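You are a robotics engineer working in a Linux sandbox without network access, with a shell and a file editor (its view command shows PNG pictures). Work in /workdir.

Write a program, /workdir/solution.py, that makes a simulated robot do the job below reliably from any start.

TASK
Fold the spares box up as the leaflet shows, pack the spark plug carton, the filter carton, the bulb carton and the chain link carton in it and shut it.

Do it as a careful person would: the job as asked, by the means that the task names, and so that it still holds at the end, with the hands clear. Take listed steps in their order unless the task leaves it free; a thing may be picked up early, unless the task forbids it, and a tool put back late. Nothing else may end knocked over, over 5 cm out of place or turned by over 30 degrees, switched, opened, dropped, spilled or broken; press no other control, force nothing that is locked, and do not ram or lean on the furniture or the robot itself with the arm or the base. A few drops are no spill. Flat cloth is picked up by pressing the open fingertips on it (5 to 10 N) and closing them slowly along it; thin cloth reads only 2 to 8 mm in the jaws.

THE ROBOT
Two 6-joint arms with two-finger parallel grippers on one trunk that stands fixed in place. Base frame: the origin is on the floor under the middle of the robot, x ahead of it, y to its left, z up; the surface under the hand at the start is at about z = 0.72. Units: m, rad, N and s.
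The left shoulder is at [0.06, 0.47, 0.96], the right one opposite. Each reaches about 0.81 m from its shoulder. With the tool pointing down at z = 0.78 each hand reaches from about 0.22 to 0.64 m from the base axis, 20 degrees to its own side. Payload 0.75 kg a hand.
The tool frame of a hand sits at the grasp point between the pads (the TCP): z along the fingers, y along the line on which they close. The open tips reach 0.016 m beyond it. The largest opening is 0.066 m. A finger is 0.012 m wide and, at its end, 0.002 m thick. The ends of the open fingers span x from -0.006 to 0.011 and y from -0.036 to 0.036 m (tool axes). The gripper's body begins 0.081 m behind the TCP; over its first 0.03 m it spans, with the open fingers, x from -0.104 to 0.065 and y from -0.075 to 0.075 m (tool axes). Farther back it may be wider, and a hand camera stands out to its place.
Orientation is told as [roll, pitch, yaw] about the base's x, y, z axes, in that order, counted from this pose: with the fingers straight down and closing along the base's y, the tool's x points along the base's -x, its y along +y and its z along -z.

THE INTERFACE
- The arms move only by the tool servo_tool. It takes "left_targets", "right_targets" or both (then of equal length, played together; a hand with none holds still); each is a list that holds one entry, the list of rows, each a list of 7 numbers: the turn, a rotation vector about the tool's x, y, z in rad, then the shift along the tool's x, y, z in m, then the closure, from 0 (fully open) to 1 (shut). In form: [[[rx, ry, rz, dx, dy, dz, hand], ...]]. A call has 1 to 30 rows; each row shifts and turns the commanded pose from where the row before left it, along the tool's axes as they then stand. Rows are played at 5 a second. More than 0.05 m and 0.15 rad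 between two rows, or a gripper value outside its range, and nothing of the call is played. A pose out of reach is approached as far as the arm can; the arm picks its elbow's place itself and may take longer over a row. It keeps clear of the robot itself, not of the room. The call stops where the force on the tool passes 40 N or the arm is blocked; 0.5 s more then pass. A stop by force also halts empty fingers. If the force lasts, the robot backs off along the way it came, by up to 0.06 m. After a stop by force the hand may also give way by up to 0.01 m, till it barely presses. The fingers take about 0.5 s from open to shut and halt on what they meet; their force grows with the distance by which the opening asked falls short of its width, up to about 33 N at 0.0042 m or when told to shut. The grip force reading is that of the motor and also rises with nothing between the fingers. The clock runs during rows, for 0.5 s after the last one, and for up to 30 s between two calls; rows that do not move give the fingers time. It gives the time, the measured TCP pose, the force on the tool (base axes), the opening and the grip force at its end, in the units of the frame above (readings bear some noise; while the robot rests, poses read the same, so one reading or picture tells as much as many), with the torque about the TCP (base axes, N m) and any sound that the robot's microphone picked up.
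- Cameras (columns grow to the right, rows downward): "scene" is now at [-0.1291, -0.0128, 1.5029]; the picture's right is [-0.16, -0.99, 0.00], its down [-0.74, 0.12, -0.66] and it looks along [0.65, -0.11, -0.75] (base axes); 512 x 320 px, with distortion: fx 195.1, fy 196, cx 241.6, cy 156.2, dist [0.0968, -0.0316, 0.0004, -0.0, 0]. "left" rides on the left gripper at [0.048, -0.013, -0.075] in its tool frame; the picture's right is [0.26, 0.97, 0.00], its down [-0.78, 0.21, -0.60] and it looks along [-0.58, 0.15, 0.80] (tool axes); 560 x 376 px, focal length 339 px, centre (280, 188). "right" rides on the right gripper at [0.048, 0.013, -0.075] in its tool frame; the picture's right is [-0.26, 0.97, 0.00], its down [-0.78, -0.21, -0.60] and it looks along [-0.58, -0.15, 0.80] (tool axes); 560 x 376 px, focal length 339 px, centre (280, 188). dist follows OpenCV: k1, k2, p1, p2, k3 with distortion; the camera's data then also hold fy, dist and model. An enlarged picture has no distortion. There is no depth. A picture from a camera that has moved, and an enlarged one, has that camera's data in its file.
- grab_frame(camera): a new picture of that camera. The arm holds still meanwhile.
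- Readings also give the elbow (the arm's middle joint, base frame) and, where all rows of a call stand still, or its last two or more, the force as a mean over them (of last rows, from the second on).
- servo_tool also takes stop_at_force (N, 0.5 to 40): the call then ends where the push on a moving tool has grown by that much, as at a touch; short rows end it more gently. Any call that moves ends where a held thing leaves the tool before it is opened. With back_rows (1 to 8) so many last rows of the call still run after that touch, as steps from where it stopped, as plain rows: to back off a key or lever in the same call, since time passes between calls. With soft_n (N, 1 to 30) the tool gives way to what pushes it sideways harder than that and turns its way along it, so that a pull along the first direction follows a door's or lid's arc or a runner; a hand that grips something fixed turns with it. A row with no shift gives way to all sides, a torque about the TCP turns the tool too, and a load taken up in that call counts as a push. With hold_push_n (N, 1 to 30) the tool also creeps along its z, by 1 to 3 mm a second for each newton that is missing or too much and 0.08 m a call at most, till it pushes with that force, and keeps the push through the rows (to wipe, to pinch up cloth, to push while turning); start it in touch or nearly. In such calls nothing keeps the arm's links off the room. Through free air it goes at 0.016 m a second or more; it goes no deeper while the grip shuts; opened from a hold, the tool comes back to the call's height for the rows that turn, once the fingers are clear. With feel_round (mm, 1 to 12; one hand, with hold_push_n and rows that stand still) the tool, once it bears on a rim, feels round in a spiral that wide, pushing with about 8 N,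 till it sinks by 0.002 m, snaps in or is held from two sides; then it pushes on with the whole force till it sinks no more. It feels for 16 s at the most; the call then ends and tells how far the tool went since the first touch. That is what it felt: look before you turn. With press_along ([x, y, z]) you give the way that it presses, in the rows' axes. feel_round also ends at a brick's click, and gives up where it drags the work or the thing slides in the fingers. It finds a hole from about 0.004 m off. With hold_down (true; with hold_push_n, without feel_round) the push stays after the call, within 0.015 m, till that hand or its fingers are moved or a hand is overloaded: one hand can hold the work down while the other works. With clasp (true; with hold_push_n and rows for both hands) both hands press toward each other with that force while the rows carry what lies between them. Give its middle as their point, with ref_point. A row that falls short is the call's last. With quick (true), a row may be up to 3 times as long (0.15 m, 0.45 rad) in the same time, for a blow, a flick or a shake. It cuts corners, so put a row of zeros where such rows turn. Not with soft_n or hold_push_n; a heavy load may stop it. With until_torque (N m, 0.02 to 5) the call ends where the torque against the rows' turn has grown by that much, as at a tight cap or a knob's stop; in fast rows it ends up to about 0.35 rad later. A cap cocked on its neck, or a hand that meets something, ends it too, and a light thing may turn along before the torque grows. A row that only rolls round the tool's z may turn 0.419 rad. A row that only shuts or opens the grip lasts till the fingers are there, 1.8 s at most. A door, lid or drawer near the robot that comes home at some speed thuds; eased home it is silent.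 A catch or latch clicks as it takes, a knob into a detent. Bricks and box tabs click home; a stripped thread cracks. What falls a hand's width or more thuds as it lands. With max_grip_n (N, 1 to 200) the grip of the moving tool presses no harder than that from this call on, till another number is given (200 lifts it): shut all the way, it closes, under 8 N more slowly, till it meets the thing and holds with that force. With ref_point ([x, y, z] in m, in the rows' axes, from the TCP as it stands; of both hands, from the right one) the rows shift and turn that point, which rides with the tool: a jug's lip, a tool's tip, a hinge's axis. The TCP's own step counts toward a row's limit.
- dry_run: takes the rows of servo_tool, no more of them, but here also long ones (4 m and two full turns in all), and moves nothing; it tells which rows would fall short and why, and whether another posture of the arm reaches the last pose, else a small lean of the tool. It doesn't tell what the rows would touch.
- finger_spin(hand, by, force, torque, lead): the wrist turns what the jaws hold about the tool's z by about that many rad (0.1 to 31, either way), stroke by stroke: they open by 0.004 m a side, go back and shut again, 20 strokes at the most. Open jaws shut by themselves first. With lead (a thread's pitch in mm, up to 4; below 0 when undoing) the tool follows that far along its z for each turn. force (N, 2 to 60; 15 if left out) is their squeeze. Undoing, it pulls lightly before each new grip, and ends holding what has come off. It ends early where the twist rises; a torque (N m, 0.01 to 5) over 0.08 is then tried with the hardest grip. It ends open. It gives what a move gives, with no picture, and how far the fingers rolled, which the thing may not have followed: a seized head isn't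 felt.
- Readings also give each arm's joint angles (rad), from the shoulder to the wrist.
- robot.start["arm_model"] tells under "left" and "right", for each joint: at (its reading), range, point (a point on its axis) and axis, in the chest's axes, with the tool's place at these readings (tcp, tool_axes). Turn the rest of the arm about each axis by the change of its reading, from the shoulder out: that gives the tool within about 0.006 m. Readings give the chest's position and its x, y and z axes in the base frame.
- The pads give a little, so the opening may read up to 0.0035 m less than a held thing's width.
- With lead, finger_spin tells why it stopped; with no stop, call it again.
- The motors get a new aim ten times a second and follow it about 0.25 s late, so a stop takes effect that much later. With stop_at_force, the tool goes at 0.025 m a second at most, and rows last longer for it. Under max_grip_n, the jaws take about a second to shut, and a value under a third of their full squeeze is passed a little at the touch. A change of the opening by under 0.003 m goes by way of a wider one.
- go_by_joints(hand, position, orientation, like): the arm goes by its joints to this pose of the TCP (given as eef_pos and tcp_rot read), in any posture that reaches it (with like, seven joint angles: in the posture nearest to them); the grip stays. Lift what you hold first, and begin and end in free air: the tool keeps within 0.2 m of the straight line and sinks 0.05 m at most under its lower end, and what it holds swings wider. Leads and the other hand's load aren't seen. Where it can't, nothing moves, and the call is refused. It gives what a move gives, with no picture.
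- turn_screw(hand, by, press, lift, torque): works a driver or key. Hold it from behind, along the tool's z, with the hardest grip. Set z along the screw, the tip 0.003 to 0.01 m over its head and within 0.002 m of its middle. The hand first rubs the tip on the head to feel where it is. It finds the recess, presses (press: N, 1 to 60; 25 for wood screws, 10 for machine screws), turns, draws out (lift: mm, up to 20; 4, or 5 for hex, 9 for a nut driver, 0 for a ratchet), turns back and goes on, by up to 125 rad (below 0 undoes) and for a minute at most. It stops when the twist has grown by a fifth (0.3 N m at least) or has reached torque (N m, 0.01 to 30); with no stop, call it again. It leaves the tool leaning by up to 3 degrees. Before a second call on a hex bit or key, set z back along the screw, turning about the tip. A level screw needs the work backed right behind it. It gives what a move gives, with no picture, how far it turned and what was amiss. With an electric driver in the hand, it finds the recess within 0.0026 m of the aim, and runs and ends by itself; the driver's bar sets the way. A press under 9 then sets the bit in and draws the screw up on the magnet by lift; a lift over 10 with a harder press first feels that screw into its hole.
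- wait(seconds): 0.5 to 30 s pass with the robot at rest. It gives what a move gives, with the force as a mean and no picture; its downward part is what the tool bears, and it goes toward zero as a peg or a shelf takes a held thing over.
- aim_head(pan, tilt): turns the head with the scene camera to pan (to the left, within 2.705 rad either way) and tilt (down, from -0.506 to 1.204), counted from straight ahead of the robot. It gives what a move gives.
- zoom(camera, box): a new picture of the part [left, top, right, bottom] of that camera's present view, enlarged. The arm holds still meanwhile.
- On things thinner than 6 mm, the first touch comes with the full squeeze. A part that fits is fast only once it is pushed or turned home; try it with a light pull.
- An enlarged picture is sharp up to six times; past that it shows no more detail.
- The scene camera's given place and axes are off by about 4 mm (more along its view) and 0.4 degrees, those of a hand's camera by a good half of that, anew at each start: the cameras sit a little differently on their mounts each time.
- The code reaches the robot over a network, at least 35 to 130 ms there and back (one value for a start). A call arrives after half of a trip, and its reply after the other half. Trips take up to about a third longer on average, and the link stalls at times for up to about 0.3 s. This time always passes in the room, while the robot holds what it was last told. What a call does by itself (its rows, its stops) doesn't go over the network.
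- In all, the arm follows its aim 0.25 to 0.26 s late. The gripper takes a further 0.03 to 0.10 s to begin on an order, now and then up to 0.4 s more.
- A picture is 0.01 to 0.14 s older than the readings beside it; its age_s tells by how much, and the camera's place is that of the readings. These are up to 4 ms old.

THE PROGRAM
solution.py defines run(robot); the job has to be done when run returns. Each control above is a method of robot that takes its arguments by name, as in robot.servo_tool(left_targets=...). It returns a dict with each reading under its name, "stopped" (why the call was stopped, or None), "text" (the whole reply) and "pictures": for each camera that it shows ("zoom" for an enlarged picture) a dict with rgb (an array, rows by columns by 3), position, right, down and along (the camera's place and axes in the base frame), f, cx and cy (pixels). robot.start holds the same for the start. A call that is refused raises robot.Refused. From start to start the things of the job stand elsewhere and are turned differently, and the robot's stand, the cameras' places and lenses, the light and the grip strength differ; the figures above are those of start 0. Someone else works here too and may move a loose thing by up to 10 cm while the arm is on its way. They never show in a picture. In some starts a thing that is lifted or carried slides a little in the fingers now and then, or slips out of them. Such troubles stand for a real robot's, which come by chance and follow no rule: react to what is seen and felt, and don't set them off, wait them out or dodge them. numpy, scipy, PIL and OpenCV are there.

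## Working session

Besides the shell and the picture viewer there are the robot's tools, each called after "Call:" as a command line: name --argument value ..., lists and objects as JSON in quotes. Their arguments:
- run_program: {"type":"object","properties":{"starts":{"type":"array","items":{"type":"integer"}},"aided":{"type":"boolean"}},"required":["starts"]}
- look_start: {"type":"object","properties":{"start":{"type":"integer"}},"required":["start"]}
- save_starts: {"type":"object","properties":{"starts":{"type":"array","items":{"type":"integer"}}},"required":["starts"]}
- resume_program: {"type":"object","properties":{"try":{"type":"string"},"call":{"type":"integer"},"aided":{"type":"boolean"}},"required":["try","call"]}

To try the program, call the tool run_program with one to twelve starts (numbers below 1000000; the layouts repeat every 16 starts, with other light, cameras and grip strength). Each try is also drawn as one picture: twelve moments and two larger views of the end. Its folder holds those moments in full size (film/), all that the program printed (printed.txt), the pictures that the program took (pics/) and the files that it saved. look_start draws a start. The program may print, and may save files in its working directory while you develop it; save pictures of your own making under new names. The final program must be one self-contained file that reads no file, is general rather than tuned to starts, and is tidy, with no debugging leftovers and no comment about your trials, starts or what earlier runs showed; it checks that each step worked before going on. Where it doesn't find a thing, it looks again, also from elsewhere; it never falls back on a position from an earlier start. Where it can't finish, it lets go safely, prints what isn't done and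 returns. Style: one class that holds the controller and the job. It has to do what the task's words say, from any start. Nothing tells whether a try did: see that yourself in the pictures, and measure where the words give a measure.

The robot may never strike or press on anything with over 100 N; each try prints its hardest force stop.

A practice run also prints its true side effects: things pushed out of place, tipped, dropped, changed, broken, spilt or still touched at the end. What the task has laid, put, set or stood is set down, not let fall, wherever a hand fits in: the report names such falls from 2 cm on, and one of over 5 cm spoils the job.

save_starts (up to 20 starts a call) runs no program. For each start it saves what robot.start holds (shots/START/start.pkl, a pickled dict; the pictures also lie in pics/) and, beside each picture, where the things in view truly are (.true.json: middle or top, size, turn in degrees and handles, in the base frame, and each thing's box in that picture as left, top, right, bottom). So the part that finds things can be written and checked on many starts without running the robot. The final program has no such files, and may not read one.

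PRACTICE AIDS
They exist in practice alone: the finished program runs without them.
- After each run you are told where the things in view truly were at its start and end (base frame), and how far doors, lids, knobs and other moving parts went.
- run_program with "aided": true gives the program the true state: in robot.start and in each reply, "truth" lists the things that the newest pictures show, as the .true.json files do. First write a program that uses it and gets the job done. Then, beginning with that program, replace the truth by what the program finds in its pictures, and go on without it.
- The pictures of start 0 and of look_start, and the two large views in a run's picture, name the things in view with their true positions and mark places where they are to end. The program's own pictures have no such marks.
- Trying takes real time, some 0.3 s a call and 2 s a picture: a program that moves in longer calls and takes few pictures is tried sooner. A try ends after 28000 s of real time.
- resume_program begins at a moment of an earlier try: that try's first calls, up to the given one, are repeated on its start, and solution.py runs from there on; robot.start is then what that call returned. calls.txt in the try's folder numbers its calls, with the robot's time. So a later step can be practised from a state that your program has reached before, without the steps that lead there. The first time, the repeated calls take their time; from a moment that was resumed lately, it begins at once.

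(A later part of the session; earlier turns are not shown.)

View /workdir/tmp/m3.png

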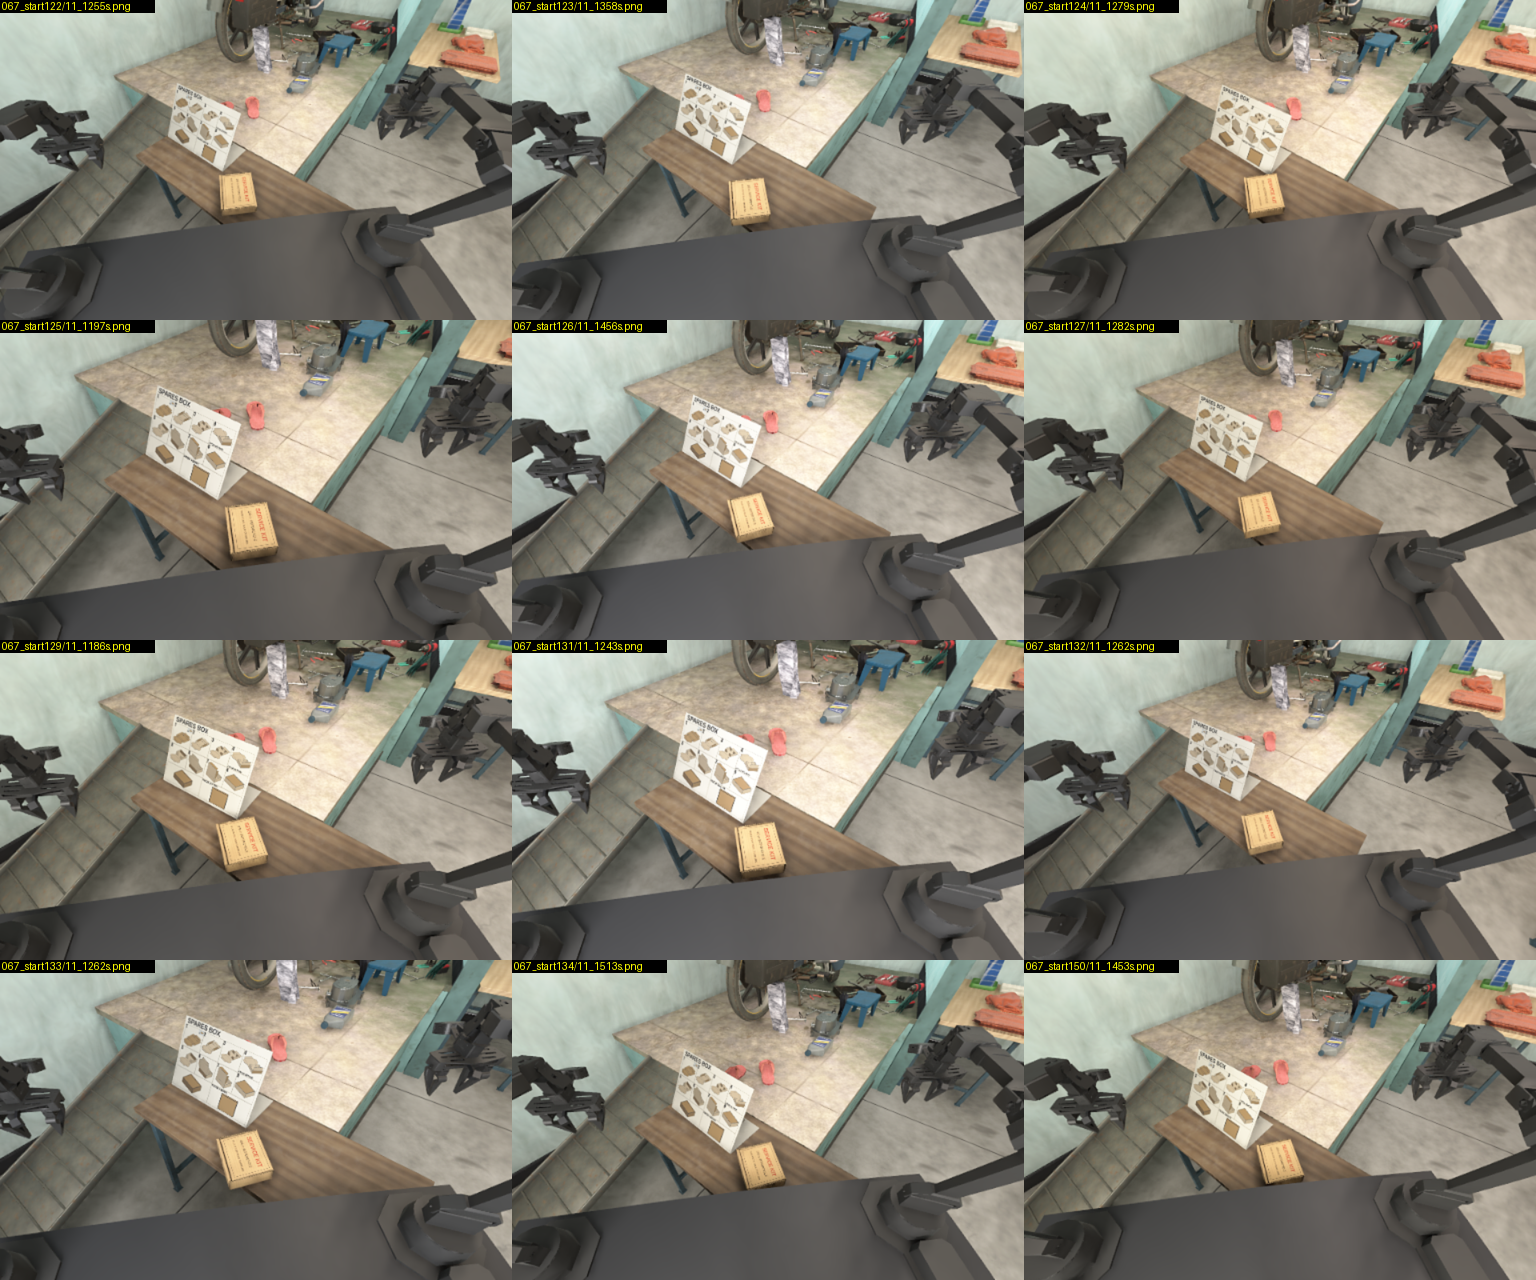

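```bash
cd /workdir && sed -n 1,420p solution.py
```

```text
"""Fold the spares box, pack the four cartons in it and shut it.

Lengths are in mm, forces in N. Joint angles are in rad, all other angles in degrees.
The box frame lies on the bench under the middle of the box's floor: y runs toward the lid.
"""
import re
import time
from collections import Counter, namedtuple
from contextlib import suppress
from functools import partial
from itertools import product

import cv2
import numpy as np
from scipy.ndimage import gaussian_filter
from scipy.spatial import cKDTree
from scipy.spatial.transform import Rotation

ARMS = ('left', 'right')
BENCH_Z = 720.0
BENCH = np.array([1030.0, 400])
LEAFLET = np.array([420.0, 193, 265])
CARD = 2.8
CARD_COLOUR = np.array([1, 0.83, 0.59])
OPEN = 66.0
ONE_CARD, DOUBLE_WALL = (1, 10), (6, 13)  # what the jaws read when they hold these
GOOD_FIT = 400  # about so many marks on the box's edges must match for a look to count
BITE = 21  # how far the jaws reach over a flap's edge
SETTING = 10  # seconds for which a crease is held

# For each carton: its size, its range of hues, and its place in the box.
CARTONS = {'filter': ((60, 32, 22), (203, 235), (-46, 2)),
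           'spark plug': ((85, 24, 22), (36, 70), (49, 8)),
           'bulb': ((45, 28, 20), (-10, 14), (3, 33)),
           'chain link': ((40, 30, 18), (95, 148), (3, -17))}

SHOULDER = {'left': np.array([60.0, 470, 960]), 'right': np.array([60.0, -470, 960])}
UPPER_ARM, UPPER_ARM_SKEW, FOREARM, HAND = 305.85, 0.19595, 300.0, 199.7
HOME = {'left': np.array([330.0, 400, 1000]), 'right': np.array([330.0, -580, 1020])}
TIP = np.array([2.5, 0, 16])
SIGHT = {'left': np.array([-0.46, 0.13, 0.88]), 'right': np.array([-0.46, -0.13, 0.88])}
LIMITS = np.array([[-3.05, -1.81, 0.25, -3.05, -1.83, -3.05], [3.05, 1.22, 3.1, 3.05, 2.19, 3.05]])
EASY = np.array([[-3.0, -1.8, 0.45, -2.2, 0.27, -3.0], [3.0, 1.2, 2.9, 2.2, 2.1, 3.0]])
DEAD_BAND = np.array([3.1, 10.6, 6.8, 1.0, 2.0, 5.9]) / 1000
STIFFNESS = np.array([70, 440, 380, 60, 60, 20]) * 1000.0

BODY = np.array([[(-300, -1, 785), (165, 600, 833)], [(-100, 390, 800), (140, 550, 1010)]])

Goal = namedtuple('Goal', 'pose opening wrench', defaults=(OPEN, np.zeros(6)))
Stroke = namedtuple('Stroke', 'goals speed rest hold width arm retreat hauls',
                    defaults=(100, 0, 0, None, 'right', None, False))
View = namedtuple('View', 'camera rgb f centre joints place')
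Carton = namedtuple('Carton', 'frame size')
Task = namedtuple('Task', 'name ways outcome focus rests lifts_lid', defaults=([], False))
Panel = namedtuple('Panel', 'parent hinge outward outline')


def sin(degrees):
    return np.sin(np.radians(degrees))


def cos(degrees):
    return np.cos(np.radians(degrees))


def bearing(v):
    return np.degrees(np.arctan2(v[1], v[0]))


def unit(v):
    v = np.asarray(v, float)
    return v / np.linalg.norm(v, axis=-1, keepdims=True)


def turn(vector):
    """Rotation matrix of a rotation vector in rad."""
    return cv2.Rodrigues(np.asarray(vector, float))[0]


def turn_y(angle):
    return turn([0, angle, 0])


def turn_z(angle):
    return turn([0, 0, angle])


def about(axis, degrees):
    return turn(unit(axis) * np.radians(degrees))


def pose(position, axes):
    result = np.eye(4)
    result[:3, :3], result[:3, 3] = axes, position
    return result


def carry(frames, points):
    """Points carried by a frame, or by each of a row of frames."""
    origins = frames[:3, 3] if frames.ndim == 2 else frames[:, None, :3, 3]
    return np.asarray(points, float) @ np.swapaxes(frames[..., :3, :3], -1, -2) + origins


def seen_from(frame, points):
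    return (points - frame[:3, 3]) @ frame[:3, :3]


def standing(places):
    """The frames of things that stand on the bench at x, y, yaw."""
    places = np.asarray(places, float)
    frames = np.zeros(places.shape[:-1] + (4, 4)) + pose([0, 0, BENCH_Z], np.eye(3))
    frames[..., 0, 0] = frames[..., 1, 1] = cos(places[..., 2])
    frames[..., 0, 1], frames[..., 1, 0] = -sin(places[..., 2]), sin(places[..., 2])
    frames[..., :2, 3] = places[..., :2]
    return frames


def grid(*ranges):
    return np.stack(np.meshgrid(*ranges, indexing='ij'), -1).reshape(-1, len(ranges)).astype(float)


def corners(size):
    return size * grid([-0.5, 0.5], [-0.5, 0.5], [0, 1])


def shifted(x, y, z):
    return pose([x, y, z], np.eye(3))


def search(score, guess, spans, count, rounds=3):
    """The best values within `spans` of a guess and their score, by ever finer grids."""
    spans = np.array(spans, float)
    for _ in range(rounds):
        trials = guess + spans * grid(*[np.linspace(-1, 1, 2 * n + 1) for n in np.broadcast_to(count, len(spans))])
        scores = np.concatenate([score(part) for part in np.array_split(trials, 1 + len(trials) // 2000)])
        guess, spans, count = trials[scores.argmax()], spans * 1.3 / count, 4
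    return guess, scores.max()


def step_between(a, b):
    """Rotation vector and shift, in the axes of pose a, that lead to pose b."""
    step = np.linalg.inv(a) @ b
    return Rotation.from_matrix(step[:3, :3]).as_rotvec(), step[:3, 3]


def hand_axes(closing, toward=0.0, lean=0.0):
    """Axes of a hand whose y has the bearing `closing`, then leant toward a bearing."""
    upright = about([0, 0, 1], closing - 90) @ np.diag([-1.0, 1, -1])
    return about([-sin(toward), cos(toward), 0], lean) @ upright


def arm_chain(arm, q):
    """A point on and the axis of each joint, and the pose of the point between the fingertips."""
    waist = turn_z(q[0])
    elbow = SHOULDER[arm] + (waist @ turn_y(q[1] + UPPER_ARM_SKEW))[:, 2] * UPPER_ARM
    forearm = waist @ turn_y(q[1] + q[2]) @ turn_z(q[3])
    wrist = elbow + forearm[:, 2] * FOREARM
    hand = forearm @ turn_y(q[4]) @ turn_z(q[5])
    points = np.array([SHOULDER[arm], SHOULDER[arm], elbow, wrist, wrist, wrist])
    axes = np.array([waist[:, 2], waist[:, 1], waist[:, 1], forearm[:, 2], forearm[:, 1], hand[:, 2]])
    return points, axes, pose(wrist + hand @ (TIP + [0, 0, HAND]), hand)


def tip_pose(arm, q):
    return arm_chain(arm, q)[2]


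def tcp_pose(arm, q):
    return tip_pose(arm, q) @ pose(-TIP, np.eye(3))


def jacobian(arm, q):
    points, axes, tip = arm_chain(arm, q)
    return np.vstack([np.cross(axes, tip[:3, 3] - points).T, axes.T])


def sag(arm, q):
    """How far the arm's own weight pulls each joint from its command."""
    points, axes, tip = arm_chain(arm, q)
    hand = tip[:3, :3] @ [-17, 0, 100]
    forearm = hand + 2.26 * (points[3] - points[2])
    levers = np.array([hand, forearm + 2.81 * (points[2] - points[1]), forearm, hand, hand, hand])
    return (axes * np.cross(levers, [0, 0, -1])).sum(1) * [0, 1.6, 1.6, 16, 5.9, 0] / 1e5


def solve_arm(arm, tips):
    """Joint angles for fingertip poses. Out of reach, the elbow comes out beyond its limit."""
    axes = tips[..., :3, :3]
    wrist = tips[..., :3, 3] - axes @ (TIP + [0, 0, HAND]) - SHOULDER[arm]
    bend = np.arccos(np.clip(((wrist ** 2).sum(-1) - UPPER_ARM ** 2 - FOREARM ** 2) / (2 * UPPER_ARM * FOREARM), -1, 1))
    waist = np.arctan2(wrist[..., 1], wrist[..., 0])
    pitch = (np.arctan2(np.hypot(wrist[..., 0], wrist[..., 1]), wrist[..., 2]) + bend
             - np.arctan2(FOREARM * np.sin(bend), UPPER_ARM + FOREARM * np.cos(bend)))
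    cos_waist, sin_waist, cos_pitch, sin_pitch = (f(a)[..., None] for a in (waist, pitch) for f in (np.cos, np.sin))
    out = cos_waist * axes[..., 0, :] + sin_waist * axes[..., 1, :]
    x = cos_pitch * out - sin_pitch * axes[..., 2, :]
    y = cos_waist * axes[..., 1, :] - sin_waist * axes[..., 0, :]
    z = sin_pitch * out + cos_pitch * axes[..., 2, :]
    return np.stack([waist, pitch - bend - UPPER_ARM_SKEW, bend + UPPER_ARM_SKEW, np.arctan2(y[..., 2], x[..., 2]),
                     np.arccos(np.clip(z[..., 2], -1, 1)), np.arctan2(z[..., 1], -z[..., 0])], -1)


def hand_points():
    """Points on the hand's surface, from between the fingertips, and how each moves with the opening."""
    def taper(first, last, count):
        return [(x, y, z) for z, x0, x1, y0, y1 in np.linspace(first, last, count)
                for x in np.linspace(x0, x1, 2 + int((x1 - x0) / 30))
                for y in np.linspace(y0, y1, 2 + int((y1 - y0) / 30))]

    finger = np.array(taper((0, -5, 5, 0, 2), (-53, -24, 16, 0, 24), 7)
                      + taper((-68, -29, 24, 0, 26), (-89, -26, 22, 0, 26), 2))
    body = (taper((-89, -24, 18, -75, 75), (-119, -24, 18, -75, 75), 3)
            + taper((-88, 20, 62, -25, 25), (-115, 20, 62, -25, 25), 2)
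            + taper((-113, -114, -30, -25, 25), (-152, -110, -30, -25, 25), 3)
            + taper((-135, -30, 25, -32, 32), (-230, -24, 25, -30, 30), 5))
    points = np.vstack([finger, finger * [1, -1, 1], body])
    return points, np.outer(np.repeat([0.5, -0.5, 0], [len(finger), len(finger), len(body)]), [0, 1, 0])


HAND_POINTS, HAND_SPREAD = hand_points()


def hand_cloud(goal):
    return carry(goal.pose, HAND_POINTS + goal.opening * HAND_SPREAD)


def block_gap(points, low, high):
    """Distance of points from a block; below zero inside it."""
    beyond = np.maximum(low - points, points - high)
    return np.linalg.norm(np.maximum(beyond, 0), axis=-1) + np.minimum(beyond.max(-1), 0)


def body_gap(points):
    """Least distance of points from the robot's plate and shoulders."""
    mirrored = np.stack([points[..., 0], np.abs(points[..., 1]), points[..., 2]], -1)
    return np.min([block_gap(mirrored, low, high).min(-1) for low, high in BODY], 0)


def box_panels():
    """The blank's panels; each outline begins and ends on the panel's hinge."""
    def across(half):
        return half + [(-x, y) for x, y in reversed(half)]

    slot = [(29.5, -67.4), (29.5, -63.4), (65.5, -63.4), (65.5, -67.4)]
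    table = {
        'floor': (None, (0, 1), across([(86.6, -71.6), (86.6, 71.6)])),
        'front': ('floor', (0, -1), across([(87.6, -71.6), (87.6, -119.6)])),
        'rim': ('front', (0, -1), across([(83.6, -119.6), (83.6, -126.5)])),
        'inner': ('rim', (0, -1), across([(83.7, -126.5), (80.7, -172.7), (64, -172.7), (63.5, -175.7),
                                          (31.5, -175.7), (31, -172.7)])),
        'back': ('floor', (0, 1), across([(86.5, 71.6), (86.5, 119.6)])),
        'lid': ('back', (0, 1), across([(82.3, 119.6), (82.3, 252.5)])),
        'tuck': ('lid', (0, 1), across([(76.7, 252.5), (65.7, 291.2)]))}
    for s in (1, -1):
        halves = {
            'side': ('floor', (s, 0), [(86.6, -68.4), (134.2, -68.4), (134.2, 68.4), (86.6, 68.4)]),
            'front ear': (('side', s), (0, -1), [(89.3, -68.4), (89.3, -128.6), (122.3, -128.6),
                                                 (132.3, -109), (132.3, -68.4)]),
            'back ear': (('side', s), (0, 1), [(89.3, 68.4), (89.3, 123), (122.2, 123), (132.3, 103.2),
                                               (132.3, 68.4)]),
            'wing': ('lid', (s, 0), [(82.3, 125), (91, 127), (98.7, 132.4), (107.3, 142.5), (121.7, 168.3),
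                                     (121.7, 229.9), (82.3, 244.7)])}
        for name, (parent, outward, outline) in halves.items():
            table[name, s] = (parent, outward, [(s * x, y) for x, y in outline])
    panels = {}
    for name, (parent, outward, outline) in table.items():
        outline = np.array([(x, y, CARD / 2) for x, y in outline])
        panels[name] = Panel(parent, outline[0], np.array([*outward, 0.0]), outline)
    return panels, [np.array([(s * x, y, CARD / 2) for x, y in slot]) for s in (1, -1)]


PANELS, SLOTS = box_panels()
NAMES = list(PANELS)
EARS = {'front ear': -1, 'back ear': 1}
FLOOR_RESTS = [(x, y, 0) for x in (-60, 60) for y in (-55, 55)]
LID_RESTS = [(-70, 240, 0), (70, 240, 0)]
OVER_LID = [(s * x, y, 90) for x, y in ((122, 168), (122, 230), (66, 291)) for s in (1, -1)]

# Layout of the estimate: the box's x, y and yaw, its hinges, the joints' offsets, the cameras' mounts.
PLACE = slice(0, 3)
HINGE = {name: 2 + k for k, name in enumerate(NAMES) if k}
OFFSETS = {'left': slice(17, 23), 'right': slice(23, 29)}
MOUNT = {'left': slice(29, 35), 'right': slice(35, 41), 'scene': slice(41, 47)}
ESTIMATE_SIZE = 47

# The folds that are measured, and which of them are sought together. The narrow rim goes with the inner wall.
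FOLDS = {name: np.eye(ESTIMATE_SIZE)[index] for name, index in HINGE.items()}
FOLDS['inner'] = (FOLDS.pop('rim') + FOLDS['inner']) / 2
FOLD_GROUPS = [('front', 'inner'), ('back', 'lid')] + [(name,) for name in list(FOLDS)[4:]]
SHUT_FRONT = {'front': 90, 'rim': 80, 'inner': 100, **{(name, s): 89 for name in ('side', *EARS) for s in (1, -1)}}
SHUT_LID = {'back': 89, 'lid': 90, 'tuck': 89}


def folded(estimate, angles):
    result = estimate.copy()
    result[[HINGE[name] for name in angles]] = list(angles.values())
    return result


def box_frame(estimate):
    return standing(estimate[PLACE])


def hinged(name, angle):
    """The frame that folds a panel about its hinge."""
    panel = PANELS[name]
    fold = about([panel.outward[1], -panel.outward[0], 0], angle)
    return pose(panel.hinge - fold @ panel.hinge, fold)


def crease(name, along=0.0):
    """A frame on a panel's hinge in the flat blank, with x pointing outward."""
    panel = PANELS[name]
    across = np.abs(panel.outward)
    return pose(panel.hinge * across + across[[1, 0, 2]] * along + [0, 0, CARD / 2],
                about([0, 0, 1], bearing(panel.outward)))


def panel_frames(estimate):
    """For each panel, the frame that carries it from the flat blank to where it is."""
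    frames = {'floor': box_frame(estimate)}
    for name, index in HINGE.items():
        frames[name] = frames[PANELS[name].parent] @ hinged(name, estimate[index])
    return np.array(list(frames.values()))


def within(outline, points):
    """Which points lie, seen along z, inside an outline."""
    a, b = outline[:, None, :2], np.roll(outline, 1, 0)[:, None, :2]
    x, y = points[:, 0], points[:, 1]
    spans = (a[..., 1] > y) != (b[..., 1] > y)
    share = (y - a[..., 1]) / np.where(spans, b[..., 1] - a[..., 1], 1)
    return (spans & (x < a[..., 0] + share * (b[..., 0] - a[..., 0]))).sum(0) % 2 == 1


def edge_marks():
    """Points along the panels' edges: owner, place, outward normal, and the panel beyond (-1: none)."""
    marks = []
    loops = [(k, panel.outline) for k, panel in enumerate(PANELS.values())] + [(0, slot) for slot in SLOTS]
    for number, (owner, outline) in enumerate(loops):
        hole = number >= len(PANELS)
        for a, b in zip(outline, np.roll(outline, 1, 0)):
            length = np.linalg.norm(b - a)
            normal = np.cross(unit(b - a), [0, 0, 1])
            if within(outline, np.array([(a + b) / 2 + 0.3 * normal]))[0] != hole:
                normal = -normal
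            for along in np.linspace(3, length - 3, int(length / 4.5)) if length > 9 else []:
                point = a + along * unit(b - a)
                beyond = [k for k, panel in enumerate(PANELS.values())
                          if not hole and within(panel.outline, np.array([point + 0.5 * normal]))[0]]
                marks.append((owner, point, normal, beyond[0] if beyond else -1))
    return [np.array(column) for column in zip(*marks)]


MARK_OWNER, MARK_POINT, MARK_NORMAL, MARK_BEYOND = edge_marks()


def touch(point, axes, opening, finger=0.0, press=0.0):
    """A goal with the jaws' middle (finger 0) or one fingertip (1, -1) at a point, pressing down."""
    lever, force = finger * opening / 2 * axes[:, 1], np.array([0, 0, -press])
    return Goal(pose(point - lever, axes), opening, np.r_[force, np.cross(lever, force)])


def astride(frame, point, lean, opening, finger=0.0, press=0.0):
    """A goal that closes across a crease, at (outward, up) from it, leaning inward; finger 1 is the outer one."""
    return touch(carry(frame, [point[0], 0, point[1]]), frame[:3, :3] @ hand_axes(0, 180, lean), opening, finger, press)


def arc(angle, radius, skin=0.0):
    """The point (outward, up) on a flap folded by an angle, `skin` toward its outer face."""
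    return np.array([radius * cos(angle) + skin * sin(angle), radius * sin(angle) - skin * cos(angle)])


def flap(name, back):
    """The frame at the middle of a flap's crease, with the back wall raised by an angle, and the flap's length."""
    along, length = {'side': (0, 47.6), 'wing': (199, 39.4), 'tuck': (0, 38.7)}[name if name == 'tuck' else name[0]]
    return hinged('back', back) @ crease(name, along), length


def holding(name, back, fold, opening=0, out=0, press=0):
    """A goal with the jaws over the free edge of a flap that is folded by an angle."""
    frame, length = flap(name, back)
    return astride(frame, arc(fold, length - BITE + out), fold - 90, opening, 0, press)


def leaving(name, back, fold):
    """Goals that bring a held flap to where the box rests on its floor, and let go of it."""
    return [holding(name, back, fold, opening, out) for opening, out in ((0, 0), (30, 0), (30, 0), (30, 75))]


def placed(frame, goals, flip=0):
    """Goals carried by a frame, with the hand turned half round if flipped."""
    half_turn = pose([0, 0, 0], turn_z(np.pi * flip))
    return [Goal(frame @ goal.pose @ half_turn, goal.opening, (goal.wrench.reshape(2, 3) @ frame[:3, :3].T).ravel())
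            for goal in goals]


def by_arm(strokes):
    return {arm: [goal for stroke in strokes if stroke.arm == arm for goal in stroke.goals]
            for arm in ARMS if any(stroke.arm == arm for stroke in strokes)}


def sprung(angle):
    """Where a crease comes to rest after it has been held at an angle."""
    return 0.62 * angle - 4.3


def camera_pose(view, estimate):
    mount = estimate[MOUNT[view.camera]]
    error = pose(mount[3:], turn(mount[:3]))
    if view.camera == 'scene':
        return view.place @ error
    return tcp_pose(view.camera, view.joints[view.camera] + estimate[OFFSETS[view.camera]]) @ view.place @ error


def project(view, camera, points):
    local = (points - camera[:3, 3]) @ camera[:3, :3]
    return view.centre + view.f * local[..., :2] / np.maximum(local[..., 2:], 1.0)
```

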